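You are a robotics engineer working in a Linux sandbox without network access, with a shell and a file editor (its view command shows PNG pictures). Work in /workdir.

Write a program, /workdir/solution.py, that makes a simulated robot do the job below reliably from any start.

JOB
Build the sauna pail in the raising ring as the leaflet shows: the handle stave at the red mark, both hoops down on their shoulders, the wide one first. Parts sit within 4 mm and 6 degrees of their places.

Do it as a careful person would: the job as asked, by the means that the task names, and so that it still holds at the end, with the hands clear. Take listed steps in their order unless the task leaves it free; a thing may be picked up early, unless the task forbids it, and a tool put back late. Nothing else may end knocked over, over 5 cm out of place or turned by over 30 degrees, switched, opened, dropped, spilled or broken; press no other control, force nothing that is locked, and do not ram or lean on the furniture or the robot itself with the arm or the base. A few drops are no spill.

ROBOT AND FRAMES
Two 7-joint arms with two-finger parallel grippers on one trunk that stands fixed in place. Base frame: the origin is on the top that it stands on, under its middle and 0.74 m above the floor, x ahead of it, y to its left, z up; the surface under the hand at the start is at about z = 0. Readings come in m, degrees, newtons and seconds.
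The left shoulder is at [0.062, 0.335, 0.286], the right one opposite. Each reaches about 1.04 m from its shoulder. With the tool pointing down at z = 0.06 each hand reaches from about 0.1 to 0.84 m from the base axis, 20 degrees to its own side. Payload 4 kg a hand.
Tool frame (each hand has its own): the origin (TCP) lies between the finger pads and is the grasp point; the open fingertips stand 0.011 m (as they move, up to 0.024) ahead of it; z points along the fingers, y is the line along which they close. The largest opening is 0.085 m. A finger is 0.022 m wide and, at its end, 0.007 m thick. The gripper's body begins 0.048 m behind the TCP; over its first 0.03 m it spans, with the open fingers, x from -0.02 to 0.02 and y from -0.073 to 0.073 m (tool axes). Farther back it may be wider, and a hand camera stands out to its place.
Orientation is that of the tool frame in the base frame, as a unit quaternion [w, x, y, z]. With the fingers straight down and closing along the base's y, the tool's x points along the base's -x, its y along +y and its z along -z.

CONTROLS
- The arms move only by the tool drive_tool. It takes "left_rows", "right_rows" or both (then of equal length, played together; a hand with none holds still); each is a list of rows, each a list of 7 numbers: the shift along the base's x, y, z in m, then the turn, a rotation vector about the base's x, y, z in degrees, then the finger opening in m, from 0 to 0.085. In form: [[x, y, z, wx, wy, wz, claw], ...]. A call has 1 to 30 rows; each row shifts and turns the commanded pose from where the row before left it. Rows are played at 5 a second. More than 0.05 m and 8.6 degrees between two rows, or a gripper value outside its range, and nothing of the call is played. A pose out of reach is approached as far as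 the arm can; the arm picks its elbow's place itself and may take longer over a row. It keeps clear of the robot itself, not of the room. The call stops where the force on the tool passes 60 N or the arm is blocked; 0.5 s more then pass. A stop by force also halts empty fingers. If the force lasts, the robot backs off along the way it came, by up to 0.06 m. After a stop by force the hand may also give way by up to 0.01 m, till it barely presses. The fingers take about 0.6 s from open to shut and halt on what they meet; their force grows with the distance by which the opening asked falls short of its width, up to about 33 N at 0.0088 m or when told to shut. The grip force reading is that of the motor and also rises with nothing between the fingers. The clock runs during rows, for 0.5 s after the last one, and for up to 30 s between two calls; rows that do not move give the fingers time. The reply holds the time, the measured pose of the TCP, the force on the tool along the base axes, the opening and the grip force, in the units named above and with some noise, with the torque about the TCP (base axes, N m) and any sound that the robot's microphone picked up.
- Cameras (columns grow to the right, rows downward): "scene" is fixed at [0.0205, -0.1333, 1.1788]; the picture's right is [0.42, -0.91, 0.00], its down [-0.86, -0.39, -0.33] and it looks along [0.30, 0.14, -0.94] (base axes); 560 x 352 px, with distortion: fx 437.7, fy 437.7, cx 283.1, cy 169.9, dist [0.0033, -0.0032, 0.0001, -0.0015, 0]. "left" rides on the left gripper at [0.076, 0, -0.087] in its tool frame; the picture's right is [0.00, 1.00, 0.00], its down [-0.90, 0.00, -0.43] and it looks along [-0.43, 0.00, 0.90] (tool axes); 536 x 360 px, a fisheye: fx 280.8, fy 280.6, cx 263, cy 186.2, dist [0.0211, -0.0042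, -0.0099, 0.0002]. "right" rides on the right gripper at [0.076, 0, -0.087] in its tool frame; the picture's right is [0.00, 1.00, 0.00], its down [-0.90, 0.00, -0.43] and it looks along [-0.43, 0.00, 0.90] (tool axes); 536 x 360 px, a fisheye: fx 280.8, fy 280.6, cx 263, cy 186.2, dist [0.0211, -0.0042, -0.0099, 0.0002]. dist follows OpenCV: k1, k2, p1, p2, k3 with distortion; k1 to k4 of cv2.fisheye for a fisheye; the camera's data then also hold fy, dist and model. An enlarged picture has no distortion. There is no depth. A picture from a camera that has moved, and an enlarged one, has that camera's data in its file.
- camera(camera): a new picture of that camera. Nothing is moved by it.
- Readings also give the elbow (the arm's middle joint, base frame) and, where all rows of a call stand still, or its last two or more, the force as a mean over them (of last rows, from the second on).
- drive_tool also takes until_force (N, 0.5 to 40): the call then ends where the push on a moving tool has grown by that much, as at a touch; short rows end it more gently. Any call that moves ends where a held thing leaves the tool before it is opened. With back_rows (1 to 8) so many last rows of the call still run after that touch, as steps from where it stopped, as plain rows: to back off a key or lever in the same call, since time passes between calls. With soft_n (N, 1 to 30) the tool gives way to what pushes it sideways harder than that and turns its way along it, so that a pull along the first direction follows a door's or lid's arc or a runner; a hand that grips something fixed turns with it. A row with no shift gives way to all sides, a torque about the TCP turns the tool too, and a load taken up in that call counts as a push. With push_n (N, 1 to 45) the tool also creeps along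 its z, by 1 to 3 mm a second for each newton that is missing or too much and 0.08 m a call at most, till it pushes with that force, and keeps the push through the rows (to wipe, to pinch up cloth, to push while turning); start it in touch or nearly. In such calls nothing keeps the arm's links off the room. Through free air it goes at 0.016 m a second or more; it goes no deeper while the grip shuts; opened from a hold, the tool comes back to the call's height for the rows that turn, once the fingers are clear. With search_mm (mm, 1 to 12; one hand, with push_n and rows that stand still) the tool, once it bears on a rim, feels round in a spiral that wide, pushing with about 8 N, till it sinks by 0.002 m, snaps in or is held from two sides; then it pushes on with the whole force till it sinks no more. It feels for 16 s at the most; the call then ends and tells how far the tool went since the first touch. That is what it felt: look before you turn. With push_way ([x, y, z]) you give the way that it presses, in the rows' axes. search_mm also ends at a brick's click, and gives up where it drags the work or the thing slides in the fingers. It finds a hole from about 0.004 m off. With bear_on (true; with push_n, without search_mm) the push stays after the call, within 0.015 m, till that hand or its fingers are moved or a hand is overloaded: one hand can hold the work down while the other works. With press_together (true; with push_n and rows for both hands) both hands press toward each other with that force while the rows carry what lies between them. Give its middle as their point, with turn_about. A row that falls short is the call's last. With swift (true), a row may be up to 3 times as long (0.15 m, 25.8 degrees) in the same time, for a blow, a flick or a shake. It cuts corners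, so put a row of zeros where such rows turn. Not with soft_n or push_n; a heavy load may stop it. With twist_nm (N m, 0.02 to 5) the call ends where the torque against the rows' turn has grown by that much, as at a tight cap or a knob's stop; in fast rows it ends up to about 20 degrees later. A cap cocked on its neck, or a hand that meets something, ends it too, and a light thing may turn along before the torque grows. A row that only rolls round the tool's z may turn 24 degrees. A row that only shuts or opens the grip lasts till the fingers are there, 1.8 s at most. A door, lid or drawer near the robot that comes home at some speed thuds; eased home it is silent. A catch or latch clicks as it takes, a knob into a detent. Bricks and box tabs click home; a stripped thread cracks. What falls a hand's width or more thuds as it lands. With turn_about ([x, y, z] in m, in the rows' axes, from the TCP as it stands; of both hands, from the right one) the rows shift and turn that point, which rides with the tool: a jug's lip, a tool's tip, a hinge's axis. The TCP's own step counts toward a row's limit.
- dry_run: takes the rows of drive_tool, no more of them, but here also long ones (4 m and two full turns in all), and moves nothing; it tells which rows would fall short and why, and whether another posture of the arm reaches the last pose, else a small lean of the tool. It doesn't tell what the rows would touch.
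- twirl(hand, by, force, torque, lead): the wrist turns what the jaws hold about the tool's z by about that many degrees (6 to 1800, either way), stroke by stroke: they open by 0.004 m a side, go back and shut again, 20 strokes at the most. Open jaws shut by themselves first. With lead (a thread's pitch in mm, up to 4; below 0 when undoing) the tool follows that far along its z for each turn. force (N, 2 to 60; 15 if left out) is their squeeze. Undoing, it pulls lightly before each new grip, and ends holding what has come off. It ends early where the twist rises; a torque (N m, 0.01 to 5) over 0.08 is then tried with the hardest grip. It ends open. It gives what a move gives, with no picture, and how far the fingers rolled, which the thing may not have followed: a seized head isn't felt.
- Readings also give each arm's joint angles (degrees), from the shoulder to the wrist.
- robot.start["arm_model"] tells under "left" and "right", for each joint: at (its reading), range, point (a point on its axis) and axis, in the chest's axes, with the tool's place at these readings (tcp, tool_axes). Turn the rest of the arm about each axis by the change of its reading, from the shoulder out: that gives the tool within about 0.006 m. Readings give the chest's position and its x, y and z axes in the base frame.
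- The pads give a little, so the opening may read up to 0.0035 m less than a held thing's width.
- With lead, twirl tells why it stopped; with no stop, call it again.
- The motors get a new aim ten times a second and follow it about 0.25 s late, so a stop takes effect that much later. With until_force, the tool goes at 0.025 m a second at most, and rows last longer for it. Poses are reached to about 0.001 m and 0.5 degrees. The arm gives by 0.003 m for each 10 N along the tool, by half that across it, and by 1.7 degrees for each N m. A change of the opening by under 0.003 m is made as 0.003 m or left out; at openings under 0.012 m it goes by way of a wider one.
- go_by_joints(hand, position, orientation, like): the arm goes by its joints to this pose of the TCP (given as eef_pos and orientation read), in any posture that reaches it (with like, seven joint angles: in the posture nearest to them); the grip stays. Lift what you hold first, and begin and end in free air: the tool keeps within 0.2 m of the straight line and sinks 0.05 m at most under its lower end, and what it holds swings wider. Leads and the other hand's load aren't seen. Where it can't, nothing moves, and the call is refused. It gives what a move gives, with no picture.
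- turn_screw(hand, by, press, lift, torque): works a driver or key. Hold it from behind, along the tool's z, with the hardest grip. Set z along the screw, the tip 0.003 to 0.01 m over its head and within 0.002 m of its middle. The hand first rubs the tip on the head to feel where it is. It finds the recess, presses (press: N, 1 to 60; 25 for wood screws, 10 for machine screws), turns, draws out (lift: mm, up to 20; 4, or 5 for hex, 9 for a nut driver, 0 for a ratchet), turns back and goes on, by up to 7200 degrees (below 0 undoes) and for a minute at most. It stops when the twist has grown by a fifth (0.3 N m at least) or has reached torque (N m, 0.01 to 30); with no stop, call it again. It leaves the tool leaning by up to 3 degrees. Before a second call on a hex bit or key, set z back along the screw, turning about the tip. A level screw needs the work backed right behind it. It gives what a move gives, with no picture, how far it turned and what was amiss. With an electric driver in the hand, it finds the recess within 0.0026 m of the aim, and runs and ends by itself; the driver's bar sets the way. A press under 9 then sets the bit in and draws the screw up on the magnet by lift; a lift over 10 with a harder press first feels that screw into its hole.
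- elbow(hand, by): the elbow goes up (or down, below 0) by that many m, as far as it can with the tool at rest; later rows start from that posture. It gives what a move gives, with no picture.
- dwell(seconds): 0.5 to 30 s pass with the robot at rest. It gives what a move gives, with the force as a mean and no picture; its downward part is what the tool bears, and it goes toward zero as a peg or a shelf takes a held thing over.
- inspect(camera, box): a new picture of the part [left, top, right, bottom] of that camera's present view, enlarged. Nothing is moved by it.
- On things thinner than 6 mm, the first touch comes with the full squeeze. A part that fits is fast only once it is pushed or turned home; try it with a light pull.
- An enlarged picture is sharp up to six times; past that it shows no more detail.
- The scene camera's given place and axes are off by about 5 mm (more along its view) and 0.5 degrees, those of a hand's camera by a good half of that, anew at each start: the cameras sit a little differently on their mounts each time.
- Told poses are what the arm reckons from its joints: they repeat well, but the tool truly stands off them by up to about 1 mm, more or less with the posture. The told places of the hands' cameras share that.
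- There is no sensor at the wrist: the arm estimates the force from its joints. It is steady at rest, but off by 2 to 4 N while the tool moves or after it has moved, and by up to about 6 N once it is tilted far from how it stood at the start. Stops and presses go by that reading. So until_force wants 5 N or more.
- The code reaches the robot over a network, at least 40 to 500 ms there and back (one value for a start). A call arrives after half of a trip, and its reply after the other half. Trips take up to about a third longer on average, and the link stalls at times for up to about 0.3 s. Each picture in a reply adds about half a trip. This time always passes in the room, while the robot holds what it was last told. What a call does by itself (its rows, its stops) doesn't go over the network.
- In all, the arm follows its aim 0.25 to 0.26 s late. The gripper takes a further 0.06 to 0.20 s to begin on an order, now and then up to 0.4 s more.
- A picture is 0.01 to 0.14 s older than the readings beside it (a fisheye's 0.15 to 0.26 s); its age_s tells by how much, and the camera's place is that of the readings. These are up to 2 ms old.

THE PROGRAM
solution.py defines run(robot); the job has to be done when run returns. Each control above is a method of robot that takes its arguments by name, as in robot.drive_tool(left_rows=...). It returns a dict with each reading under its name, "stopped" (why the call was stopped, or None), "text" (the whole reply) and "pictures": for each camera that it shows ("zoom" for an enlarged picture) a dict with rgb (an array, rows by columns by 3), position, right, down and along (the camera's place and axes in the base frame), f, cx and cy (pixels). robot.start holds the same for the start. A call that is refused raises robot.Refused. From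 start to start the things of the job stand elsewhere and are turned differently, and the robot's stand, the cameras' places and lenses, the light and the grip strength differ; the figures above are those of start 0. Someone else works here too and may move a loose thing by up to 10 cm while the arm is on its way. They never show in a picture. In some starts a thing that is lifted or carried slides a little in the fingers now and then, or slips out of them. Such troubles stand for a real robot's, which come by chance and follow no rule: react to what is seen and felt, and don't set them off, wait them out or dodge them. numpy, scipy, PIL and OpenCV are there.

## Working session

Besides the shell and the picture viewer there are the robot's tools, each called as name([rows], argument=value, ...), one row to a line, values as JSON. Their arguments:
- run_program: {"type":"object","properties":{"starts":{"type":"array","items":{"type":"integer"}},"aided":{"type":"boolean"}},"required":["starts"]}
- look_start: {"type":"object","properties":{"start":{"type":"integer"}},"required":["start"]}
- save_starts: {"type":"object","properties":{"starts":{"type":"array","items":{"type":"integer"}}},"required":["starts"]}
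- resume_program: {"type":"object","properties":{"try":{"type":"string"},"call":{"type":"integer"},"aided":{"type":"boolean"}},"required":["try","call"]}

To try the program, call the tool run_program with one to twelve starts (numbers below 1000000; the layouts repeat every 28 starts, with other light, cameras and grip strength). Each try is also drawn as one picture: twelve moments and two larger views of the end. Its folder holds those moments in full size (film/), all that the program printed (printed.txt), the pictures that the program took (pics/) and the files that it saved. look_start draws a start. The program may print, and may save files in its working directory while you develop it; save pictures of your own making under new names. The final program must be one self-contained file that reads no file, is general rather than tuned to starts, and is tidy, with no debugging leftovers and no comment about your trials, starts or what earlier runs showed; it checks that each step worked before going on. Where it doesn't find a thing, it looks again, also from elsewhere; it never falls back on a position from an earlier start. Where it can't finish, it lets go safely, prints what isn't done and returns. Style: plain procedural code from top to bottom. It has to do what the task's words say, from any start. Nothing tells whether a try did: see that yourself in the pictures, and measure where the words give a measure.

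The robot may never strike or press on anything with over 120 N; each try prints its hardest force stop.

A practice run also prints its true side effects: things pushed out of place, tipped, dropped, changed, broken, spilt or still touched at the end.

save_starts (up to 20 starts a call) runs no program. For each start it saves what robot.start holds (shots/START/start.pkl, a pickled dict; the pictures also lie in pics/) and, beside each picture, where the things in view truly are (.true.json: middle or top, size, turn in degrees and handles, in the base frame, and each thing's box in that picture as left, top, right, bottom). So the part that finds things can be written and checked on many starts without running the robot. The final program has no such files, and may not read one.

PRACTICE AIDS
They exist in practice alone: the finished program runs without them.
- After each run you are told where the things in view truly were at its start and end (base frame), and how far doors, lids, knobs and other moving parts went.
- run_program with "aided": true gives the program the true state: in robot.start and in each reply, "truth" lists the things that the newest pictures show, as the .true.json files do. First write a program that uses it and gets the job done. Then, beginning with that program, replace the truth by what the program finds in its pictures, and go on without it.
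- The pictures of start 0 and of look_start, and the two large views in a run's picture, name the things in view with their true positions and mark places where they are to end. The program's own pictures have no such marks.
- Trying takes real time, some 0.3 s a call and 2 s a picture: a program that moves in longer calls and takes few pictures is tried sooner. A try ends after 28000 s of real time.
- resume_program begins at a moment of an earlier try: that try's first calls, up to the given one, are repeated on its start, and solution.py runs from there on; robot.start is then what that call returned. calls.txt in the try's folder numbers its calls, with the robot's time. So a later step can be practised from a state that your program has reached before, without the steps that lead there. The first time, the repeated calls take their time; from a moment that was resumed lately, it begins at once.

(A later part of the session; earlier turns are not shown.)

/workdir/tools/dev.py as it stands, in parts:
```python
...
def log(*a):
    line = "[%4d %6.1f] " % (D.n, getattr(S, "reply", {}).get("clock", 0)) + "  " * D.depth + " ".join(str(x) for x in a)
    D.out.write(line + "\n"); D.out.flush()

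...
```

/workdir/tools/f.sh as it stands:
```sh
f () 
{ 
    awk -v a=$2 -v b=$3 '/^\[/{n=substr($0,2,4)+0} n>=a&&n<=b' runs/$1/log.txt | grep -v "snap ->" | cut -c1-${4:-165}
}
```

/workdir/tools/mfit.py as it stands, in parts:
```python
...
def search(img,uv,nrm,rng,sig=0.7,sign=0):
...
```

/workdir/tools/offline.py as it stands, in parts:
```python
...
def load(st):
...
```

run_program(starts=[28,29,30,31,32,33,34,35,36,38,40,41], aided=true)

```text
start 28: the program ran to its end; ended at 1445 s after 520 calls; force stops 0; side effects: none; picture: runs/010_start28/film.png
truly, at the start (base frame, m): handle stave middle [0.21, 0.355, 0.005], turned 124.0 degrees; pail stave middle [0.335, 0.296, 0.066], turned 90.0 degrees; pail stave middle [0.335, 0.25, 0.066], turned 90.0 degrees; pail stave middle [0.335, 0.204, 0.066], turned 90.0 degrees; pail stave middle [0.453, 0.126, 0.007], turned 80.0 degrees; pail stave middle [0.42, 0.076, 0.007], turned -11.0 degrees; pail stave middle [0.43, -0.219, 0.007], turned 34.0 degrees; pail stave middle [0.335, -0.301, 0.066], turned -90.0 degrees; pail stave middle [0.423, -0.349, 0.007], turned -12.0 degrees; pail stave middle [0.427, -0.383, 0.019], turned -143.0 degrees; pail stave middle [0.38, -0.502, 0.007], turned -66.0 degrees; wide hoop middle [0.516, 0.27, 0.011], turned 8.0 degrees; narrow hoop middle [0.563, -0.423, 0.007], turned 91.0 degrees; leaflet middle [0.649, -0.06, 0.133], turned -90.0 degrees
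truly, at the end (base frame, m): handle stave middle [0.386, -0.061, 0.106], turned 0.0 degrees; pail stave middle [0.311, 0.006, 0.07], turned 98.0 degrees; pail stave middle [0.276, -0.01, 0.07], turned 131.0 degrees; pail stave middle [0.256, -0.041, 0.07], turned 163.0 degrees; pail stave middle [0.376, -0.097, 0.07], turned -33.0 degrees; pail stave middle [0.377, -0.024, 0.07], turned 32.0 degrees; pail stave middle [0.256, -0.079, 0.07], turned -164.0 degrees; pail stave middle [0.348, 0.001, 0.07], turned 65.0 degrees; pail stave middle [0.347, -0.121, 0.07], turned -65.0 degrees; pail stave middle [0.276, -0.11, 0.07], turned -131.0 degrees; pail stave middle [0.31, -0.126, 0.069], turned -98.0 degrees; wide hoop middle [0.32, -0.061, 0.053], turned 1.0 degrees; narrow hoop middle [0.32, -0.061, 0.103], turned 143.0 degrees
The pail is built.
seated 11 hoops 2 setbacks 0 clock 1445.1 calls 520

start 29: the program ran to its end; ended at 13935 s after 3984 calls; force stops 0; side effects: none; picture: runs/010_start29/film.png
truly, at the start (base frame, m): handle stave middle [0.318, 0.658, 0.005], turned 15.0 degrees; pail stave middle [0.235, 0.546, 0.066], turned 90.0 degrees; pail stave middle [0.235, 0.5, 0.066], turned 90.0 degrees; pail stave middle [0.235, 0.454, 0.066], turned 90.0 degrees; pail stave middle [0.192, 0.406, 0.028], turned 177.0 degrees; pail stave middle [0.375, 0.218, 0.006], turned 96.0 degrees; pail stave middle [0.245, 0.054, 0.007], turned -23.0 degrees; pail stave middle [0.323, 0.036, 0.007], turned 175.0 degrees; pail stave middle [0.324, -0.046, 0.007], turned -163.0 degrees; pail stave middle [0.235, -0.143, 0.066], turned -90.0 degrees; pail stave middle [0.235, -0.189, 0.066], turned -90.0 degrees; wide hoop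 middle [0.388, 0.508, 0.011], turned 93.0 degrees; narrow hoop middle [0.441, -0.144, 0.007], turned 162.0 degrees; leaflet middle [0.525, 0.194, 0.133], turned -86.0 degrees
truly, at the end (base frame, m): handle stave middle [0.285, 0.189, 0.106], turned 0.0 degrees; pail stave middle [0.277, 0.226, 0.07], turned 33.0 degrees; pail stave middle [0.251, 0.879, -0.093], turned 64.0 degrees; pail stave middle [0.247, 0.251, 0.07], turned 66.0 degrees; pail stave middle [0.541, 0.709, 0.007], turned 40.0 degrees; pail stave middle [0.39, 0.668, 0.006], turned 150.0 degrees; pail stave middle [0.537, 0.519, 0.006], turned 101.0 degrees; pail stave middle [0.421, -0.331, 0.007], turned 130.0 degrees; pail stave middle [0.324, -0.046, 0.007], turned -163.0 degrees; pail stave middle [0.21, 0.256, 0.07], turned 98.0 degrees; pail stave middle [0.51, -0.331, 0.006], turned 90.0 degrees; wide hoop middle [0.388, 0.508, 0.011], turned 93.0 degrees; narrow hoop middle [0.441, -0.144, 0.007], turned 162.0 degrees
Setback: the left arm was stopped: stopped (left hand): the held thing left the tool; the commanded pose is now the measured one
Setback: the right arm was stopped: stopped (right hand): the held thing left the tool; the commanded pose is now the measured one
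Setback: the left hand did not lift its part
Setback: the left hand met something on its way: stopped in row 7 (left hand): the force on the tool changed by as much as was asked; the commanded pose now lies on the row's line, as far along as the tool got
Setback: the left hand did not lift its part
Setback: the left hand did not lift its part
Setback: the left hand did not lift its part
Setback: the left hand did not lift its part
Setback: the left hand does not hold its part as it should
Not in place: 7 of the staves, the wide hoop, the narrow hoop
seated 4 hoops 0 setbacks 8 clock 13935.4 calls 3984

start 30: the program ran to its end; ended at 2212 s after 689 calls; force stops 0; side effects: none; picture: runs/010_start30/film.png
truly, at the start (base frame, m): handle stave middle [0.37, 0.655, 0.005], turned 60.0 degrees; pail stave middle [0.379, 0.552, 0.027], turned 0.0 degrees; pail stave middle [0.335, 0.45, 0.066], turned 90.0 degrees; pail stave middle [0.25, 0.412, 0.007], turned 17.0 degrees; pail stave middle [0.272, 0.325, 0.007], turned 123.0 degrees; pail stave middle [0.335, 0.312, 0.066], turned 90.0 degrees; pail stave middle [0.266, -0.004, 0.007], turned 142.0 degrees; pail stave middle [0.171, 0.008, 0.006], turned -110.0 degrees; pail stave middle [0.263, -0.065, 0.013], turned -90.0 degrees; pail stave middle [0.241, -0.266, 0.007], turned 72.0 degrees; pail stave middle [0.141, -0.198, 0.007], turned 0.0 degrees; wide hoop middle [0.525, 0.475, 0.011], turned 101.0 degrees; narrow hoop middle [0.515, -0.229, 0.007], turned -165.0 degrees; leaflet middle [0.602, 0.128, 0.133], turned -88.0 degrees
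truly, at the end (base frame, m): handle stave middle [0.386, 0.14, 0.106], turned 0.0 degrees; pail stave middle [0.256, 0.121, 0.07], turned -164.0 degrees; pail stave middle [0.377, 0.175, 0.07], turned 33.0 degrees; pail stave middle [0.31, 0.073, 0.07], turned -98.0 degrees; pail stave middle [0.424, -0.068, 0.019], turned 169.0 degrees; pail stave middle [0.348, 0.201, 0.07], turned 65.0 degrees; pail stave middle [0.256, 0.159, 0.07], turned 164.0 degrees; pail stave middle [0.31, 0.207, 0.07], turned 98.0 degrees; pail stave middle [0.276, 0.191, 0.07], turned 130.0 degrees; pail stave middle [0.348, 0.079, 0.07], turned -66.0 degrees; pail stave middle [0.275, 0.09, 0.07], turned -131.0 degrees; wide hoop middle [0.525, 0.475, 0.011], turned 101.0 degrees; narrow hoop middle [0.515, -0.229, 0.007], turned -165.0 degrees
Setback: the left hand did not lift its part
Setback: the left hand does not hold its part as it should
Setback: no stave for the next place is to be seen
Setback: no stave for the next place is to be seen
Setback: no stave for the next place is to be seen
Setback: no stave for the next place is to be seen
Setback: a stave is not where it was seen
Setback: no stave for the next place is to be seen
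Setback: no stave for the next place is to be seen
Setback: no stave for the next place is to be seen
Not in place: 1 of the staves, the wide hoop, the narrow hoop
seated 10 hoops 0 setbacks 8 clock 2211.8 calls 689

start 31: the program ran to its end; ended at 2067 s after 622 calls; force stops 0; side effects: none; picture: runs/010_start31/film.png
truly, at the start (base frame, m): handle stave middle [0.471, 0.385, 0.007], turned 171.0 degrees; pail stave middle [0.412, 0.258, 0.006], turned 89.0 degrees; pail stave middle [0.266, 0.229, 0.007], turned -34.0 degrees; pail stave middle [0.335, 0.204, 0.066], turned 90.0 degrees; pail stave middle [0.451, 0.132, 0.007], turned -75.0 degrees; pail stave middle [0.318, 0.072, 0.007], turned 132.0 degrees; pail stave middle [0.232, -0.235, 0.007], turned -177.0 degrees; pail stave middle [0.335, -0.301, 0.066], turned -90.0 degrees; pail stave middle [0.335, -0.347, 0.066], turned -90.0 degrees; pail stave middle [0.335, -0.393, 0.066], turned -90.0 degrees; pail stave middle [0.151, -0.343, 0.007], turned 42.0 degrees; wide hoop middle [0.549, 0.255, 0.011], turned -174.0 degrees; narrow hoop middle [0.498, -0.383, 0.007], turned 166.0 degrees; leaflet middle [0.649, -0.06, 0.133], turned -90.0 degrees
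truly, at the end (base frame, m): handle stave middle [0.385, -0.061, 0.106], turned 0.0 degrees; pail stave middle [0.255, -0.079, 0.07], turned -163.0 degrees; pail stave middle [0.31, -0.126, 0.07], turned -98.0 degrees; pail stave middle [0.487, -0.182, 0.019], turned -6.0 degrees; pail stave middle [0.276, -0.111, 0.07], turned -131.0 degrees; pail stave middle [0.377, -0.024, 0.07], turned 33.0 degrees; pail stave middle [0.256, -0.04, 0.07], turned 164.0 degrees; pail stave middle [0.276, -0.009, 0.07], turned 131.0 degrees; pail stave middle [0.31, 0.007, 0.07], turned 98.0 degrees; pail stave middle [0.349, 0.001, 0.07], turned 65.0 degrees; pail stave middle [0.348, -0.121, 0.07], turned -66.0 degrees; wide hoop middle [0.549, 0.255, 0.011], turned -174.0 degrees; narrow hoop middle [0.498, -0.383, 0.007], turned 166.0 degrees
Setback: the right hand did not lift its part
Setback: no stave for the next place is to be seen
Setback: no stave for the next place is to be seen
Setback: no stave for the next place is to be seen
Setback: a stave is not where it was seen
Setback: no stave for the next place is to be seen
Setback: no stave for the next place is to be seen
Setback: no stave for the next place is to be seen
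Setback: no stave for the next place is to be seen
Not in place: 1 of the staves, the wide hoop, the narrow hoop
seated 10 hoops 0 setbacks 8 clock 2067.1 calls 622

start 32: the program ran to its end; ended at 1779 s after 614 calls; force stops 0; side effects: none; picture: runs/010_start32/film.png
truly, at the start (base frame, m): handle stave middle [0.317, 0.587, 0.005], turned 40.0 degrees; pail stave middle [0.272, 0.482, 0.007], turned 58.0 degrees; pail stave middle [0.352, 0.425, 0.042], turned 0.0 degrees; pail stave middle [0.252, 0.378, 0.007], turned 78.0 degrees; pail stave middle [0.335, 0.358, 0.066], turned 90.0 degrees; pail stave middle [0.301, 0.281, 0.017], turned -103.0 degrees; pail stave middle [0.225, -0.02, 0.007], turned 179.0 degrees; pail stave middle [0.335, -0.101, 0.066], turned -90.0 degrees; pail stave middle [0.335, -0.147, 0.066], turned -90.0 degrees; pail stave middle [0.128, -0.179, 0.007], turned 77.0 degrees; pail stave middle [0.342, -0.313, 0.007], turned -81.0 degrees; wide hoop middle [0.481, 0.44, 0.011], turned -90.0 degrees; narrow hoop middle [0.53, -0.24, 0.007], turned -115.0 degrees; leaflet middle [0.602, 0.126, 0.133], turned -82.0 degrees
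truly, at the end (base frame, m): handle stave middle [0.386, 0.14, 0.106], turned 0.0 degrees; pail stave middle [0.276, 0.09, 0.07], turned -131.0 degrees; pail stave middle [0.256, 0.122, 0.07], turned -163.0 degrees; pail stave middle [0.348, 0.079, 0.07], turned -66.0 degrees; pail stave middle [0.31, 0.206, 0.07], turned 98.0 degrees; pail stave middle [0.377, 0.177, 0.07], turned 33.0 degrees; pail stave middle [0.256, 0.159, 0.07], turned 164.0 degrees; pail stave middle [0.276, 0.19, 0.07], turned 131.0 degrees; pail stave middle [0.347, 0.201, 0.07], turned 66.0 degrees; pail stave middle [0.311, 0.074, 0.07], turned -98.0 degrees; pail stave middle [0.377, 0.104, 0.07], turned -33.0 degrees; wide hoop middle [0.32, 0.141, 0.053], turned -125.0 degrees; narrow hoop middle [0.32, 0.139, 0.103], turned -26.0 degrees
Setback: the right hand does not hold its part as it should
solution.py:1929: RuntimeWarning: invalid value encountered in arccos
  return "truth %s %s tilt %s (mine %.0f)" % (t["name"], ((t["centre"] - c) * 1000).round(0), t.get("tilt"), np.degrees(np.arccos(T[2, 2])))
Setback: the left hand does not hold its part as it should
The pail is built.
seated 11 hoops 2 setbacks 0 clock 1778.7 calls 614

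start 33: the program ran to its end; ended at 3408 s after 1038 calls; force stops 0; side effects: none; picture: runs/010_start33/film.png
truly, at the start (base frame, m): handle stave middle [0.299, 0.393, 0.005], turned -156.0 degrees; pail stave middle [0.085, 0.176, 0.006], turned 4.0 degrees; pail stave middle [0.356, 0.144, 0.006], turned -79.0 degrees; pail stave middle [0.223, 0.168, 0.023], turned -179.0 degrees; pail stave middle [0.191, 0.081, 0.007], turned 66.0 degrees; pail stave middle [0.246, -0.006, 0.034], turned 98.0 degrees; pail stave middle [0.408, -0.233, 0.007], turned 107.0 degrees; pail stave middle [0.263, -0.296, 0.032], turned -147.0 degrees; pail stave middle [0.285, -0.397, 0.066], turned -90.0 degrees; pail stave middle [0.228, -0.434, 0.007], turned -136.0 degrees; pail stave middle [0.378, -0.555, 0.007], turned 49.0 degrees; wide hoop middle [0.451, 0.22, 0.011], turned -113.0 degrees; narrow hoop middle [0.438, -0.418, 0.007], turned -96.0 degrees; leaflet middle [0.599, -0.11, 0.133], turned -90.0 degrees
truly, at the end (base frame, m): handle stave middle [0.336, -0.11, 0.106], turned 0.0 degrees; pail stave middle [0.26, -0.176, 0.07], turned -98.0 degrees; pail stave middle [0.205, -0.128, 0.07], turned -164.0 degrees; pail stave middle [0.206, -0.09, 0.07], turned 163.0 degrees; pail stave middle [0.298, -0.171, 0.07], turned -66.0 degrees; pail stave middle [0.227, -0.059, 0.07], turned 130.0 degrees; pail stave middle [0.299, -0.049, 0.07], turned 66.0 degrees; pail stave middle [0.262, -0.043, 0.07], turned 98.0 degrees; pail stave middle [0.327, -0.074, 0.07], turned 33.0 degrees; pail stave middle [0.327, -0.146, 0.07], turned -33.0 degrees; pail stave middle [0.225, -0.16, 0.07], turned -131.0 degrees; wide hoop middle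 [0.27, -0.11, 0.053], turned -120.0 degrees; narrow hoop middle [0.271, -0.109, 0.103], turned -66.0 degrees
Setback: the stave does not go down into the groove
Setback: no free way for the right arm
Setback: no free way for the right arm
Setback: no free way for the right arm
Setback: no free way for the right arm
Setback: no free way for the right arm
The pail is built.
seated 11 hoops 2 setbacks 0 clock 3407.8 calls 1038

start 34: the program ran to its end; ended at 2318 s after 664 calls; force stops 0; side effects: none; picture: runs/010_start34/film.png
truly, at the start (base frame, m): handle stave middle [0.428, 0.215, 0.005], turned 54.0 degrees; pail stave middle [0.123, 0.176, 0.007], turned -149.0 degrees; pail stave middle [0.335, 0.15, 0.066], turned 90.0 degrees; pail stave middle [0.335, 0.104, 0.066], turned 90.0 degrees; pail stave middle [0.294, 0.031, 0.029], turned -2.0 degrees; pail stave middle [0.469, 0.046, 0.007], turned 65.0 degrees; pail stave middle [0.335, -0.313, 0.007], turned 144.0 degrees; pail stave middle [0.255, -0.347, 0.015], turned -141.0 degrees; pail stave middle [0.335, -0.447, 0.066], turned -90.0 degrees; pail stave middle [0.256, -0.524, 0.007], turned 34.0 degrees; pail stave middle [0.177, -0.565, 0.006], turned -38.0 degrees; wide hoop middle [0.535, 0.154, 0.011], turned -94.0 degrees; narrow hoop middle [0.517, -0.491, 0.007], turned -6.0 degrees; leaflet middle [0.639, -0.164, 0.133], turned -89.0 degrees
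truly, at the end (base frame, m): handle stave middle [0.386, -0.16, 0.106], turned 0.0 degrees; pail stave middle [0.277, -0.211, 0.07], turned -131.0 degrees; pail stave middle [0.348, -0.099, 0.07], turned 66.0 degrees; pail stave middle [0.311, -0.094, 0.07], turned 98.0 degrees; pail stave middle [0.276, -0.109, 0.069], turned 131.0 degrees; pail stave middle [0.348, -0.221, 0.07], turned -65.0 degrees; pail stave middle [0.376, -0.196, 0.07], turned -33.0 degrees; pail stave middle [0.256, -0.141, 0.07], turned 163.0 degrees; pail stave middle [0.376, -0.123, 0.07], turned 32.0 degrees; pail stave middle [0.311, -0.226, 0.07], turned -98.0 degrees; pail stave middle [0.256, -0.179, 0.07], turned -164.0 degrees; wide hoop middle [0.32, -0.16, 0.053], turned -153.0 degrees; narrow hoop middle [0.32, -0.16, 0.103], turned 0.0 degrees
Setback: the right hand does not hold its part as it should
Setback: the right hand does not hold its part as it should
Setback: no stave for the next place is to be seen
The pail is built.
seated 11 hoops 2 setbacks 0 clock 2318.3 calls 664

start 35: the program ran to its end; ended at 2442 s after 736 calls; force stops 0; side effects: none; picture: runs/010_start35/film.png
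truly, at the start (base frame, m): handle stave middle [0.322, 0.412, 0.005], turned 120.0 degrees; pail stave middle [0.311, 0.354, 0.032], turned 179.0 degrees; pail stave middle [0.262, 0.273, 0.007], turned 111.0 degrees; pail stave middle [0.335, 0.204, 0.066], turned 90.0 degrees; pail stave middle [0.272, 0.164, 0.007], turned -143.0 degrees; pail stave middle [0.469, 0.01, 0.007], turned -136.0 degrees; pail stave middle [0.421, -0.218, 0.007], turned -140.0 degrees; pail stave middle [0.335, -0.301, 0.066], turned -90.0 degrees; pail stave middle [0.335, -0.347, 0.066], turned -90.0 degrees; pail stave middle [0.265, -0.382, 0.007], turned -62.0 degrees; pail stave middle [0.239, -0.515, 0.007], turned 148.0 degrees; wide hoop middle [0.548, 0.313, 0.011], turned 127.0 degrees; narrow hoop middle [0.518, -0.392, 0.007], turned -75.0 degrees; leaflet middle [0.642, -0.057, 0.133], turned -91.0 degrees
truly, at the end (base frame, m): handle stave middle [0.386, -0.06, 0.106], turned 0.0 degrees; pail stave middle [0.256, -0.041, 0.07], turned 163.0 degrees; pail stave middle [0.31, -0.128, 0.07], turned -98.0 degrees; pail stave middle [0.311, 0.007, 0.07], turned 98.0 degrees; pail stave middle [0.276, -0.111, 0.07], turned -131.0 degrees; pail stave middle [0.377, -0.024, 0.07], turned 33.0 degrees; pail stave middle [0.276, -0.009, 0.07], turned 130.0 degrees; pail stave middle [0.255, -0.078, 0.07], turned -164.0 degrees; pail stave middle [0.348, 0.001, 0.07], turned 65.0 degrees; pail stave middle [0.377, -0.096, 0.07], turned -33.0 degrees; pail stave middle [0.349, -0.123, 0.07], turned -65.0 degrees; wide hoop middle [0.32, -0.061, 0.053], turned 97.0 degrees; narrow hoop middle [0.563, -0.697, 0.007], turned -96.0 degrees
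Setback: the right hand did not lift its part
Setback: the right arm was stopped: stopped (right hand): the held thing left the tool; the commanded pose is now the measured one
Setback: the next hoop is neither on the table nor on the pail
Setback: the next hoop is neither on the table nor on the pail
Setback: the next hoop is neither on the table nor on the pail
Setback: the next hoop is neither on the table nor on the pail
Setback: the next hoop is neither on the table nor on the pail
Setback: the next hoop is neither on the table nor on the pail
Setback: the next hoop is neither on the table nor on the pail
Not in place: the narrow hoop
seated 11 hoops 1 setbacks 8 clock 2442.0 calls 736

start 36: the program ran to its end; ended at 6258 s after 1774 calls; force stops 0; side effects: none; picture: runs/010_start36/film.png
truly, at the start (base frame, m): handle stave middle [0.214, 0.379, 0.005], turned 75.0 degrees; pail stave middle [0.285, 0.346, 0.066], turned 90.0 degrees; pail stave middle [0.285, 0.3, 0.066], turned 90.0 degrees; pail stave middle [0.191, 0.245, 0.007], turned 88.0 degrees; pail stave middle [0.285, 0.208, 0.066], turned 90.0 degrees; pail stave middle [0.202, 0.185, 0.007], turned -165.0 degrees; pail stave middle [0.192, -0.147, 0.006], turned -52.0 degrees; pail stave middle [0.191, -0.262, 0.007], turned 157.0 degrees; pail stave middle [0.203, -0.269, 0.017], turned -67.0 degrees; pail stave middle [0.187, -0.382, 0.007], turned -14.0 degrees; pail stave middle [0.428, -0.464, 0.007], turned 172.0 degrees; wide hoop middle [0.448, 0.329, 0.011], turned -89.0 degrees; narrow hoop middle [0.404, -0.259, 0.007], turned -96.0 degrees; leaflet middle [0.599, -0.01, 0.133], turned -90.0 degrees
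truly, at the end (base frame, m): handle stave middle [0.333, -0.011, 0.106], turned 0.0 degrees; pail stave middle [0.604, 0.579, 0.006], turned 173.0 degrees; pail stave middle [0.299, 0.051, 0.07], turned 65.0 degrees; pail stave middle [0.299, -0.071, 0.07], turned -65.0 degrees; pail stave middle [0.261, 0.057, 0.07], turned 98.0 degrees; pail stave middle [0.205, -0.029, 0.07], turned -164.0 degrees; pail stave middle [0.327, 0.026, 0.07], turned 32.0 degrees; pail stave middle [0.205, 0.009, 0.07], turned 164.0 degrees; pail stave middle [0.227, 0.041, 0.07], turned 131.0 degrees; pail stave middle [0.261, -0.076, 0.07], turned -98.0 degrees; pail stave middle [0.226, -0.061, 0.07], turned -131.0 degrees; wide hoop middle [0.448, 0.329, 0.011], turned -89.0 degrees; narrow hoop middle [0.404, -0.259, 0.007], turned -96.0 degrees
Setback: a stave is not where it was seen
Setback: the left hand did not lift its part
Setback: the left hand did not lift its part
Setback: the left hand did not lift its part
Setback: the left hand did not lift its part
Setback: a stave is not where it was seen
Setback: a stave is not where it was seen
Setback: a stave is not where it was seen
Not in place: 1 of the staves, the wide hoop, the narrow hoop
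seated 10 hoops 0 setbacks 8 clock 6257.9 calls 1774

start 38: the program ran to its end; ended at 2003 s after 714 calls; force stops 0; side effects: none; picture: runs/010_start38/film.png
truly, at the start (base frame, m): handle stave middle [0.177, 0.381, 0.005], turned 40.0 degrees; pail stave middle [0.335, 0.396, 0.066], turned 90.0 degrees; pail stave middle [0.335, 0.35, 0.066], turned 90.0 degrees; pail stave middle [0.254, 0.254, 0.02], turned 171.0 degrees; pail stave middle [0.287, 0.184, 0.023], turned 130.0 degrees; pail stave middle [0.205, 0.189, 0.006], turned -60.0 degrees; pail stave middle [0.455, -0.114, 0.007], turned 93.0 degrees; pail stave middle [0.266, -0.226, 0.007], turned 83.0 degrees; pail stave middle [0.335, -0.247, 0.066], turned -90.0 degrees; pail stave middle [0.335, -0.293, 0.066], turned -90.0 degrees; pail stave middle [0.224, -0.334, 0.007], turned -126.0 degrees; wide hoop middle [0.51, 0.363, 0.011], turned -105.0 degrees; narrow hoop middle [0.495, -0.344, 0.007], turned -34.0 degrees; leaflet middle [0.638, 0.032, 0.133], turned -88.0 degrees
truly, at the end (base frame, m): handle stave middle [0.386, 0.04, 0.106], turned 0.0 degrees; pail stave middle [0.349, 0.101, 0.07], turned 66.0 degrees; pail stave middle [0.276, 0.091, 0.07], turned 131.0 degrees; pail stave middle [0.256, 0.022, 0.07], turned -164.0 degrees; pail stave middle [0.275, -0.01, 0.07], turned -131.0 degrees; pail stave middle [0.256, 0.059, 0.07], turned 164.0 degrees; pail stave middle [0.348, -0.021, 0.07], turned -65.0 degrees; pail stave middle [0.376, 0.004, 0.07], turned -33.0 degrees; pail stave middle [0.377, 0.076, 0.07], turned 33.0 degrees; pail stave middle [0.311, 0.106, 0.07], turned 97.0 degrees; pail stave middle [0.31, -0.026, 0.07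], turned -98.0 degrees; wide hoop middle [0.319, 0.041, 0.053], turned 150.0 degrees; narrow hoop middle [0.32, 0.04, 0.103], turned 4.0 degrees
Setback: the right arm was stopped: stopped (right hand): the held thing left the tool; the commanded pose is now the measured one
Setback: the right hand does not hold its part as it should
Setback: the right arm was stopped: stopped (right hand): the held thing left the tool; the commanded pose is now the measured one
Setback: the right hand does not hold its part as it should
The pail is built.
seated 11 hoops 2 setbacks 0 clock 2003.4 calls 714

start 40: the program ran to its end; ended at 1819 s after 578 calls; force stops 0; side effects: none; picture: runs/010_start40/film.png
truly, at the start (base frame, m): handle stave middle [0.387, 0.638, 0.005], turned -165.0 degrees; pail stave middle [0.361, 0.568, 0.03], turned 88.0 degrees; pail stave middle [0.165, 0.432, 0.006], turned -90.0 degrees; pail stave middle [0.208, 0.286, 0.006], turned 176.0 degrees; pail stave middle [0.335, 0.358, 0.066], turned 90.0 degrees; pail stave middle [0.471, 0.282, 0.007], turned 26.0 degrees; pail stave middle [0.27, -0.007, 0.007], turned -13.0 degrees; pail stave middle [0.282, -0.135, 0.025], turned 175.0 degrees; pail stave middle [0.117, -0.124, 0.007], turned -91.0 degrees; pail stave middle [0.335, -0.193, 0.066], turned -90.0 degrees; pail stave middle [0.2, -0.298, 0.006], turned 38.0 degrees; wide hoop middle [0.526, 0.462, 0.011], turned -79.0 degrees; narrow hoop middle [0.517, -0.185, 0.007], turned -86.0 degrees; leaflet middle [0.649, 0.14, 0.133], turned -90.0 degrees
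truly, at the end (base frame, m): handle stave middle [0.386, 0.14, 0.106], turned 0.0 degrees; pail stave middle [0.311, 0.074, 0.07], turned -98.0 degrees; pail stave middle [0.348, 0.079, 0.07], turned -66.0 degrees; pail stave middle [0.276, 0.191, 0.07], turned 130.0 degrees; pail stave middle [0.348, 0.201, 0.07], turned 66.0 degrees; pail stave middle [0.256, 0.16, 0.07], turned 163.0 degrees; pail stave middle [0.377, 0.176, 0.07], turned 33.0 degrees; pail stave middle [0.255, 0.121, 0.07], turned -164.0 degrees; pail stave middle [0.377, 0.104, 0.07], turned -33.0 degrees; pail stave middle [0.311, 0.206, 0.07], turned 98.0 degrees; pail stave middle [0.276, 0.089, 0.07], turned -131.0 degrees; wide hoop middle [0.32, 0.14, 0.053], turned -23.0 degrees; narrow hoop middle [0.32, 0.139, 0.103], turned -55.0 degrees
The pail is built.
seated 11 hoops 2 setbacks 0 clock 1818.9 calls 578

start 41: the program ran to its end; ended at 7259 s after 1987 calls; force stops 0; side effects: none; picture: runs/010_start41/film.png
truly, at the start (base frame, m): handle stave middle [0.239, 0.559, 0.033], turned 176.0 degrees; pail stave middle [0.028, 0.483, 0.007], turned 45.0 degrees; pail stave middle [0.235, 0.5, 0.066], turned 90.0 degrees; pail stave middle [0.235, 0.454, 0.066], turned 90.0 degrees; pail stave middle [0.141, 0.44, 0.007], turned 178.0 degrees; pail stave middle [0.208, 0.317, 0.006], turned -173.0 degrees; pail stave middle [0.308, 0.016, 0.007], turned -86.0 degrees; pail stave middle [0.095, -0.057, 0.007], turned 140.0 degrees; pail stave middle [0.235, -0.097, 0.066], turned -90.0 degrees; pail stave middle [0.168, -0.163, 0.007], turned -125.0 degrees; pail stave middle [0.359, -0.207, 0.006], turned -176.0 degrees; wide hoop middle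 [0.374, 0.537, 0.011], turned -82.0 degrees; narrow hoop middle [0.38, -0.11, 0.007], turned -90.0 degrees; leaflet middle [0.549, 0.19, 0.133], turned -90.0 degrees
truly, at the end (base frame, m): handle stave middle [0.285, 0.189, 0.106], turned 0.0 degrees; pail stave middle [0.148, 0.671, 0.007], turned 20.0 degrees; pail stave middle [0.249, 0.251, 0.07], turned 65.0 degrees; pail stave middle [0.277, 0.226, 0.07], turned 32.0 degrees; pail stave middle [0.353, 0.348, 0.007], turned 156.0 degrees; pail stave middle [0.208, 0.317, 0.006], turned -173.0 degrees; pail stave middle [0.37, 0.047, 0.007], turned -137.0 degrees; pail stave middle [0.095, -0.057, 0.007], turned 140.0 degrees; pail stave middle [0.168, -0.163, 0.007], turned -125.0 degrees; pail stave middle [0.437, -0.279, 0.006], turned -180.0 degrees; wide hoop middle [0.374, 0.537, 0.011], turned -82.0 degrees; narrow hoop middle [0.38, -0.11, 0.007], turned -90.0 degrees
Setback: the left hand did not lift its part
Setback: the left hand did not lift its part
Setback: the left hand did not lift its part
Setback: the left hand did not lift its part
Setback: the left hand did not lift its part
Setback: the left hand did not lift its part
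Setback: the left hand did not lift its part
Setback: the left hand did not lift its part
solution.py:1929: RuntimeWarning: invalid value encountered in arccos
  return "truth %s %s tilt %s (mine %.0f)" % (t["name"], ((t["centre"] - c) * 1000).round(0), t.get("tilt"), np.degrees(np.arccos(T[2, 2])))
Setback: the left hand did not lift its part
Not in place: 7 of the staves, the wide hoop, the narrow hoop
seated 4 hoops 0 setbacks 8 clock 7258.6 calls 1987
```

```bash
cd /workdir; ls runs | tail -12
```

```text
010_start28
010_start29
010_start30
010_start31
010_start32
010_start33
010_start34
010_start35
010_start36
010_start38
010_start40
010_start41
```

```bash
cd /workdir
cat > tools/ev.sh <<'E'
#!/bin/bash
# ev.sh run from to : high level events
awk -v a=${2:-0} -v b=${3:-99999} '/^\[/{n=substr($0,2,4)+0} n>=a&&n<=b' /workdir/runs/$1/log.txt | grep -E "^\[" | grep -E "take <|SETBACK|put_down|drag|plan_handover|left the tool|SOUND|\] seat |press_hoop|study ->" | grep -v "SETBACK.*left the tool" | sed -E 's/\[pic,pic\]//; s/stopped.*left the tool.*/LEFT TOOL/; s/ +/ /g' | cut -c1-${4:-130}
E
chmod +x tools/ev.sh; tools/ev.sh 010_start29 0 520 | grep -v "study"; echo; tools/ev.sh 010_start41 0 520 | grep -v study
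```

```text
[ 43 179.0] take <stave [0.376 0.217 0.006] z-0.00> <plan left open 0.059 cost 0.2 > 
[ 51 210.9] put_down left
[ 52 210.9] go_by_joints STOPPED LEFT TOOL
[ 52 210.9] SOUND ['heard: thud']
[ 72 294.0] take <handle [0.355 0.646 0.008] z-0.00> <plan left open 0.056 cost -1.8 > 
[ 80 322.8] plan_handover -> True (0.3s)
[ 93 350.9] seat right
[ 118 418.1] take <stave [0.236 0.545 0.064] z1.00> <plan left open 0.023 cost 0.5 > 
[ 126 440.4] plan_handover -> True (0.2s)
[ 137 470.7] seat right
[ 159 533.8] take <stave [0.236 0.453 0.064] z1.00> <plan left open 0.026 cost 2.1 direct> 
[ 166 556.6] seat left
[ 186 605.4] take <stave [ 0.235 -0.144 0.066] z1.00> <plan right open 0.026 cost 2.1 direct> 
[ 193 626.2] seat right
[ 212 689.2] take <stave [0.236 0.499 0.063] z1.00> <plan left open 0.059 cost 3.9 > 
[ 220 717.4] put_down left
[ 248 817.0] take <stave [ 0.235 -0.19 0.065] z1.00> <plan right open 0.031 cost 5.2 > 
[ 256 839.8] put_down right
[ 259 846.5] go_by_joints STOPPED LEFT TOOL
[ 259 846.5] SOUND ['heard: thud']
[ 289 949.9] take <stave [0.322 0.033 0.007] z-0.02> <plan left open 0.053 cost 6.6 > 
[ 297 977.6] put_down left
[ 328 1084.5] take <stave [0.245 0.053 0.007] z-0.01> <plan left open 0.047 cost 7.4 > 
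[ 336 1108.4] put_down left
[ 361 1194.2] take <stave [0.36 0.107 0.008] z-0.00> <plan left open 0.060 cost 4.7 > 
[ 369 1222.3] put_down left
[ 394 1306.1] take <stave [0.362 0.108 0.008] z-0.01> <plan left open 0.060 cost 4.7 > 
[ 401 1328.2] drive l [ 0. 0. 141.2] [0. 0. 0.] claw 0.0 {'until_force': 25} F [-0.1, 0.3, 0.3] w 0.0101 LEFT TOOL
[ 401 1330.3] !!SETBACK in take the left hand did not lift its part
[ 431 1433.0] take <stave [0.366 0.117 0.008] z-0.01> <plan left open 0.060 cost 4.5 > 
[ 439 1460.5] put_down left
[ 462 1549.5] take <stave [0.363 0.109 0.008] z-0.01> <plan left open 0.060 cost 4.4 > 
[ 470 1577.3] put_down left
[ 495 1665.8] take <stave [0.362 0.109 0.008] z-0.01> <plan left open 0.061 cost 4.6 > 
[ 503 1693.0] put_down left

[ 45 182.5] take <handle [0.203 0.561 0.031] z0.00> <plan left open 0.056 cost -1.3 > 
[ 52 208.4] drive l [ 0. 0. 115.9] [0. 0. 0.] claw 0.0 {'until_force': 25} F [-0.4, -0.1, -3.2] w 0.0 LEFT TOOL
[ 52 210.9] !!SETBACK in take the left hand did not lift its part
[ 73 300.7] take <handle [0.182 0.539 0.031] z0.00> <plan left open 0.036 cost 0.1 > 
[ 81 330.3] plan_handover -> True (0.3s)
[ 92 355.3] seat right
[ 115 426.8] take <stave [0.234 0.454 0.064] z1.00> <plan left open 0.027 cost 1.4 > 
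[ 123 452.4] plan_handover -> True (0.2s)
[ 134 478.6] seat right
[ 155 542.5] take <stave [0.236 0.497 0.064] z0.99> <plan left open 0.026 cost 1.7 direct> 
[ 162 568.3] seat left
[ 182 618.3] take <stave [ 0.234 -0.098 0.065] z1.00> <plan right open 0.026 cost 1.8 direct> 
[ 189 640.6] seat right
[ 207 692.4] take <stave [0.308 0.016 0.007] z-0.02> <plan right open 0.060 cost 4.9 > 
[ 215 717.5] put_down right
[ 242 837.1] take <stave [0.359 0.07 0.007] z-0.02> <plan left open 0.060 cost 4.8 > 
[ 250 866.4] put_down left
[ 280 973.5] take <stave [0.36 0.069 0.007] z-0.03> <plan left open 0.060 cost 4.7 > 
[ 288 1001.0] put_down left
[ 320 1114.8] take <stave [0.36 0.069 0.007] z-0.02> <plan left open 0.060 cost 4.8 > 
[ 328 1143.7] put_down left
[ 353 1233.8] take <stave [0.36 0.069 0.007] z-0.02> <plan left open 0.060 cost 4.8 > 
[ 361 1261.5] put_down left
[ 385 1352.4] take <stave [0.36 0.069 0.007] z-0.02> <plan left open 0.060 cost 4.8 > 
[ 393 1380.7] put_down left
[ 416 1467.4] take <stave [0.36 0.07 0.007] z-0.02> <plan left open 0.060 cost 4.8 > 
[ 423 1487.8] drive l [ 0. 0. 141.4] [0. 0. 0.] claw 0.0 {'until_force': 25} F [0.1, -1.7, -4.3] w 0.0 LEFT TOOL
[ 423 1491.7] !!SETBACK in take the left hand did not lift its part
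[ 452 1595.8] take <stave [0.324 0.028 0.007] z-0.02> <plan left open 0.060 cost 4.9 > 
[ 460 1620.1] put_down left
[ 486 1718.8] take <stave [0.359 0.069 0.007] z-0.03> <plan left open 0.060 cost 4.6 > 
[ 494 1747.4] put_down left
```

```bash
cd /workdir && cat > tmp/slips.py <<'E'
import sys,re,pickle,numpy as np,glob
for d in sorted(glob.glob('runs/%s*'%sys.argv[1])):
    L=open(d+'/log.txt').read().split('\n'); C=pickle.load(open(d+'/calls.pkl','rb'))
    takes=[(i,l) for i,l in enumerate(L) if re.search(r'\] +take <',l)]
    ev=[k for k,c in enumerate(C) if not isinstance(c[2],str) and 'left the tool' in str(c[2].get('stopped'))]
    print(d,'takes',len(takes),'slips',len(ev))
    for k in ev[:9]:
        name,kw,rep=C[k]; hand='left' if '(left' in rep['stopped'] else 'right'
        t=[(n,l) for n,(i,l) in enumerate(takes) if int(l[1:5])<=k][-1]
        j=k-1
        while j>0 and not (C[j][0]=='drive_tool' and hand+'_rows' in C[j][1] and C[j][1][hand+'_rows'][0]==[0.0]*7): j-=1
        c=C[j][2]; w,x,y,z=c[hand+'_orientation']; tilt=np.degrees(np.arccos(-(1-2*(x*x+y*y))))
        print('   take#%d'%t[0],k,name[:5],hand[0],re.search(r'<(\w+) \[(.*?)\] z(\S+)>',t[1]).groups(),'closed@%d z %.3f tilt %.0f w %.4f F %.0f'%(j,c[hand+'_eef_pos'][2],tilt,c[hand+'_grip_width'],c[hand+'_finger_force']),'dt %.0f'%(rep['clock']-c['clock']),'z %.3f'%rep[hand+'_eef_pos'][2],'wprev %.4f'%[r for _,_,r in C[:k] if not isinstance(r,str) and hand+'_grip_width' in r][-1][hand+'_grip_width'])
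E
python3 tmp/slips.py 010 | cut -c1-170
```

```text
runs/010_start28 takes 13 slips 0
runs/010_start29 takes 117 slips 8
   take#0 52 go_by l ('stave', '0.376 0.217 0.006', '-0.00') closed@49 z 0.025 tilt 15 w 0.0412 F 36 dt 10 z 0.203 wprev 0.0412
   take#6 259 go_by r ('stave', ' 0.235 -0.19   0.065', '1.00') closed@254 z 0.066 tilt 45 w 0.0111 F 37 dt 18 z 0.180 wprev 0.0111
   take#10 401 drive l ('stave', '0.362 0.108 0.008', '-0.01') closed@400 z 0.024 tilt 3 w 0.0412 F 37 dt 2 z 0.062 wprev 0.0412
   take#70 2436 drive l ('stave', '0.36  0.107 0.008', '-0.00') closed@2435 z 0.024 tilt 4 w 0.0412 F 37 dt 2 z 0.063 wprev 0.0412
   take#80 2789 drive l ('stave', '0.33  0.348 0.007', '-0.02') closed@2788 z 0.025 tilt 31 w 0.0412 F 37 dt 4 z 0.107 wprev 0.0412
   take#88 3055 drive l ('stave', '0.541 0.549 0.008', '-0.01') closed@3054 z 0.024 tilt 5 w 0.0412 F 37 dt 3 z 0.069 wprev 0.0412
   take#104 3581 drive l ('stave', '0.155 0.708 0.007', '-0.03') closed@3580 z 0.027 tilt 18 w 0.0424 F 37 dt 6 z 0.153 wprev 0.0424
   take#116 3982 drive l ('stave', '0.542 0.548 0.007', '-0.01') closed@3979 z 0.024 tilt 4 w 0.0424 F 37 dt 8 z 0.162 wprev 0.0393
runs/010_start30 takes 13 slips 1
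   take#0 52 drive l ('handle', '0.402 0.672 0.007', '-0.02') closed@51 z 0.024 tilt 1 w 0.0382 F 44 dt 3 z 0.081 wprev 0.0382
runs/010_start31 takes 12 slips 0
runs/010_start32 takes 15 slips 0
runs/010_start33 takes 20 slips 0
runs/010_start34 takes 15 slips 0
runs/010_start35 takes 15 slips 2
   take#5 235 drive r ('stave', ' 0.421 -0.219  0.007', '-0.02') closed@234 z 0.024 tilt 5 w 0.0412 F 36 dt 6 z 0.154 wprev 0.0412
   take#14 592 go_by r ('part', ' 0.517 -0.393  0.007', '1.00') closed@589 z 0.030 tilt 3 w 0.0039 F 34 dt 9 z 0.349 wprev 0.0039
runs/010_start36 takes 16 slips 3
   take#3 181 drive l ('stave', '0.286 0.299 0.065', '-1.00') closed@164 z 0.089 tilt 43 w 0.0121 F 32 dt 47 z 0.065 wprev 0.0121
   take#12 582 drive l ('stave', '0.296 0.545 0.007', '-0.01') closed@581 z 0.035 tilt 20 w 0.0000 F 23 dt 1 z 0.041 wprev 0.0000
   take#13 629 drive l ('stave', '0.294 0.549 0.006', '-0.01') closed@628 z 0.037 tilt 33 w 0.0228 F 33 dt 1 z 0.043 wprev 0.0228
runs/010_start38 takes 17 slips 2
   take#10 429 go_by r ('stave', ' 0.266 -0.226  0.008', '-0.02') closed@423 z 0.314 tilt 54 w 0.0097 F 34 dt 19 z 0.284 wprev 0.0097
   take#14 615 go_by r ('part', ' 0.494 -0.344  0.007', '1.00') closed@612 z 0.032 tilt 2 w 0.0039 F 30 dt 9 z 0.275 wprev 0.0039
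runs/010_start40 takes 14 slips 0
runs/010_start41 takes 57 slips 10
   take#0 52 drive l ('handle', '0.203 0.561 0.031', '0.00') closed@51 z 0.053 tilt 15 w 0.0344 F 37 dt 2 z 0.098 wprev 0.0344
   take#11 423 drive l ('stave', '0.36  0.07  0.007', '-0.02') closed@422 z 0.025 tilt 5 w 0.0412 F 37 dt 4 z 0.104 wprev 0.0412
   take#14 532 drive l ('stave', '0.358 0.068 0.007', '-0.02') closed@531 z 0.025 tilt 4 w 0.0412 F 36 dt 3 z 0.082 wprev 0.0412
   take#26 927 drive l ('stave', '0.362 0.048 0.007', '-0.02') closed@926 z 0.024 tilt 3 w 0.0412 F 37 dt 2 z 0.052 wprev 0.0412
   take#27 966 drive r ('stave', ' 0.42  -0.25   0.007', '-0.02') closed@962 z 0.023 tilt nan w 0.0412 F 36 dt 14 z 0.086 wprev 0.0412
   take#30 1081 drive l ('stave', '0.359 0.069 0.007', '-0.03') closed@1080 z 0.025 tilt 6 w 0.0412 F 36 dt 1 z 0.044 wprev 0.0412
   take#36 1289 drive l ('stave', '0.36  0.069 0.007', '-0.03') closed@1288 z 0.025 tilt 5 w 0.0424 F 37 dt 6 z 0.162 wprev 0.0424
   take#43 1527 drive l ('stave', '0.36  0.07  0.006', '-0.01') closed@1526 z 0.023 tilt nan w 0.0407 F 37 dt 7 z 0.163 wprev 0.0407
   take#45 1597 drive l ('stave', '0.36  0.069 0.007', '-0.03') closed@1596 z 0.026 tilt 14 w 0.0424 F 36 dt 3 z 0.084 wprev 0.0424/workdir/tmp/slips.py:12: RuntimeWarning: invalid value encountered in arccos
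  c=C[j][2]; w,x,y,z=c[hand+'_orientation']; tilt=np.degrees(np.arccos(-(1-2*(x*x+y*y))))
```

```bash
cd /workdir && . tools/f.sh; for s in 30 31 32 34 38; do echo == $s; grep -n -B7 "SETBACK in \(check_grip\|take\)" runs/010_start$s/log.txt | grep -v "snap ->" | cut -d- -f2- | sed -E 's/ +/ /g; s/claw/c/; s/.until_force./uf/' | cut -c1-135; done
```

```text
== 30
[ 47 189.4] drive l [0. 0. 0.] [0. 0. 0.] c 0.056 F [-0.2, -1.3, -1.3] w 0.0565 
[ 48 190.8] last look 0.78
[ 49 190.8] drive l [ 0. 0.2 -116.7] [ 0.1 -0.2 0. ] c 0.056 {uf: 15} F [0.7, -1.6, -0.4] w 0.0565 
[ 50 197.0] drive l [ -0.2 1.7 -34.2] [0.1 0.3 0. ] c 0.056 {uf: 15} F [1.1, -1.2, 0.7] w 0.0565 
[ 51 199.2] drive l [0. 0. 0.] [0. 0. 0.] c 0.0 F [0.1, -1.1, 2.8] w 0.0382 
[ 52 200.7] drive l [ 0. 0. 140.9] [0. 0. 0.] c 0.0 {uf: 25} F [0.3, -1.7, -1.8] w 0.0 stopped in row 12 (left hand): the held thing le
53:[ 52 203.7] !!SETBACK in take the left hand did not lift its part
-
[ 226 755.5] hand_over left
[ 226 755.5] plan_handover -> True (0.4s)
[ 229 763.9] drive r [0. 0. 0.] [0. 0. 0.] c 0.036 F [1.8, -0.2, 1.1] w 0.0364 
[ 232 768.2] check_grip left [pic,pic] array
[ 232 768.2] grip share 0.32
276:[ 232 768.2] !!SETBACK in check_grip the left hand does not hold its part as it should
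== 31
[ 400 1206.8] drive r [0. 0. 0.] [0. 0. 0.] c 0.061 F [0.2, 0.3, -0.9] w 0.0615 
[ 401 1208.3] last look 0.62
[ 402 1208.3] drive r [ 0.5 0.2 -125.2] [-0.1 -0. -0.2] c 0.061 {uf: 15} F [0.3, 0.2, 0.2] w 0.0615 
[ 403 1214.9] drive r [ -2.1 -24. -25.4] [ 0.2 -0.1 0.3] c 0.061 {uf: 15} F [1.2, 0.6, -0.3] w 0.0615 
[ 404 1217.2] drive r [0. 0. 0.] [0. 0. 0.] c 0.0 F [0.2, 1.9, 0.9] w 0.0 
[ 405 1219.1] drive r [ 0. 0. 139.6] [0. 0. 0.] c 0.0 {uf: 25} F [0.3, 0.1, -1.1] w 0.0 
487:[ 405 1225.4] !!SETBACK in take the right hand did not lift its part
== 32
[ 260 754.5] drive l [0. 0. 0.] [0. 0. 0.] c 0.0605 F [0.9, -0.1, 0.9] w 0.0609 
[ 261 755.8] drive l [-2.3 53. 45.7] [0. 0. 0.] c 0.0605 {uf: 20} F [1.8, -1.3, -0.8] w 0.0609 
[ 261 759.2] seat right
[ 271 788.1] check_grip right [pic,pic] array [0.0000,0.0100,0.0100,0.3000]
[ 271 788.1] grip share 0.33
313:[ 271 788.1] !!SETBACK in check_grip the right hand does not hold its part as it should
-
[ 519 1480.8] grip share 0.65
[ 519 1480.8] check_grip -> 1.3 mm 4.9 deg truth wide hoop [-0. -0. -0.] tilt 1 (mine 1) (0.1s)
[ 519 1480.8] slip_over left
[ 524 1503.7] check_grip left [pic,pic] array
[ 524 1503.7] grip share 0.18
658:[ 524 1503.7] !!SETBACK in check_grip the left hand does not hold its part as it should
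== 34
[ 264 887.0] drive l [0. 0. 0.] [0. 0. 0.] c 0.0628 F [4.4, -2.7, -1.6] w 0.0632 
[ 265 888.5] drive l [51.3 34.1 33.1] [0. 0. 0.] c 0.0628 {uf: 20} F [1.3, -0.7, -2.1] w 0.0632 
[ 265 892.4] seat right
[ 271 909.2] check_grip right [pic,pic] array [0.0000,0.0100,0.0100,0.3000]
[ 271 909.2] grip share 0.33
313:[ 271 909.2] !!SETBACK in check_grip the right hand does not hold its part as it should
-
[ 324 1126.0] drive l [0. 0. 0.] [0. 0. 0.] c 0.062 F [1.7, 0.4, -1.7] w 0.0624 
[ 325 1127.7] drive l [-11. 45. 52.4] [0. 0. 0.] c 0.062 {uf: 20} F [1.9, -0.9, -4.4] w 0.0624 
[ 325 1131.6] seat right
[ 330 1155.5] check_grip right [pic,pic] array [0.0000,0.0100,0.0100,0.3000]
[ 330 1155.5] grip share 0.31
395:[ 330 1155.5] !!SETBACK in check_grip the right hand does not hold its part as it should
== 38
[ 482 1315.9] drive l [0. 0. 0.] [0. 0. 0.] c 0.061200000000000004 F [-0.3, 0.8, -0.1] w 0.0616 
[ 483 1317.3] drive l [-20.6 37. 55.7] [0. 0. 0.] c 0.061200000000000004 {uf: 20} F [-0.3, 2.1, 0.5] w 0.0616 
[ 483 1320.6] seat right
[ 490 1337.8] check_grip right [pic,pic] array [0.0000,0.0100,0.0100,0.3000]
[ 490 1337.8] grip share 0.32
591:[ 490 1337.8] !!SETBACK in check_grip the right hand does not hold its part as it should
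-
[ 650 1795.6] drive r [0.2 0.3 0.2] [ 1.2 -0.2 0.1] c 0.0 {uf: 7} F [-0.9, 1.3, 0.4] w 0.0039 
[ 651 1797.2] drive r [ 0.6 2. -95.4] [-0. -0. -0.4] c 0.0 {uf: 7} F [-2.5, -1.2, 1.8] w 0.0039 stopped in row 20 (right hand): the for
[ 652 1801.8] drive r [ 0. 0. 84.9] [0. 0. 0.] c 0.0 {uf: 15} F [-3.7, 1.0, -2.4] w 0.0032 
[ 655 1806.7] check_grip right [pic,pic] array
[ 655 1806.7] grip share 0.15
836:[ 655 1806.7] !!SETBACK in check_grip the right hand does not hold its part as it should
```

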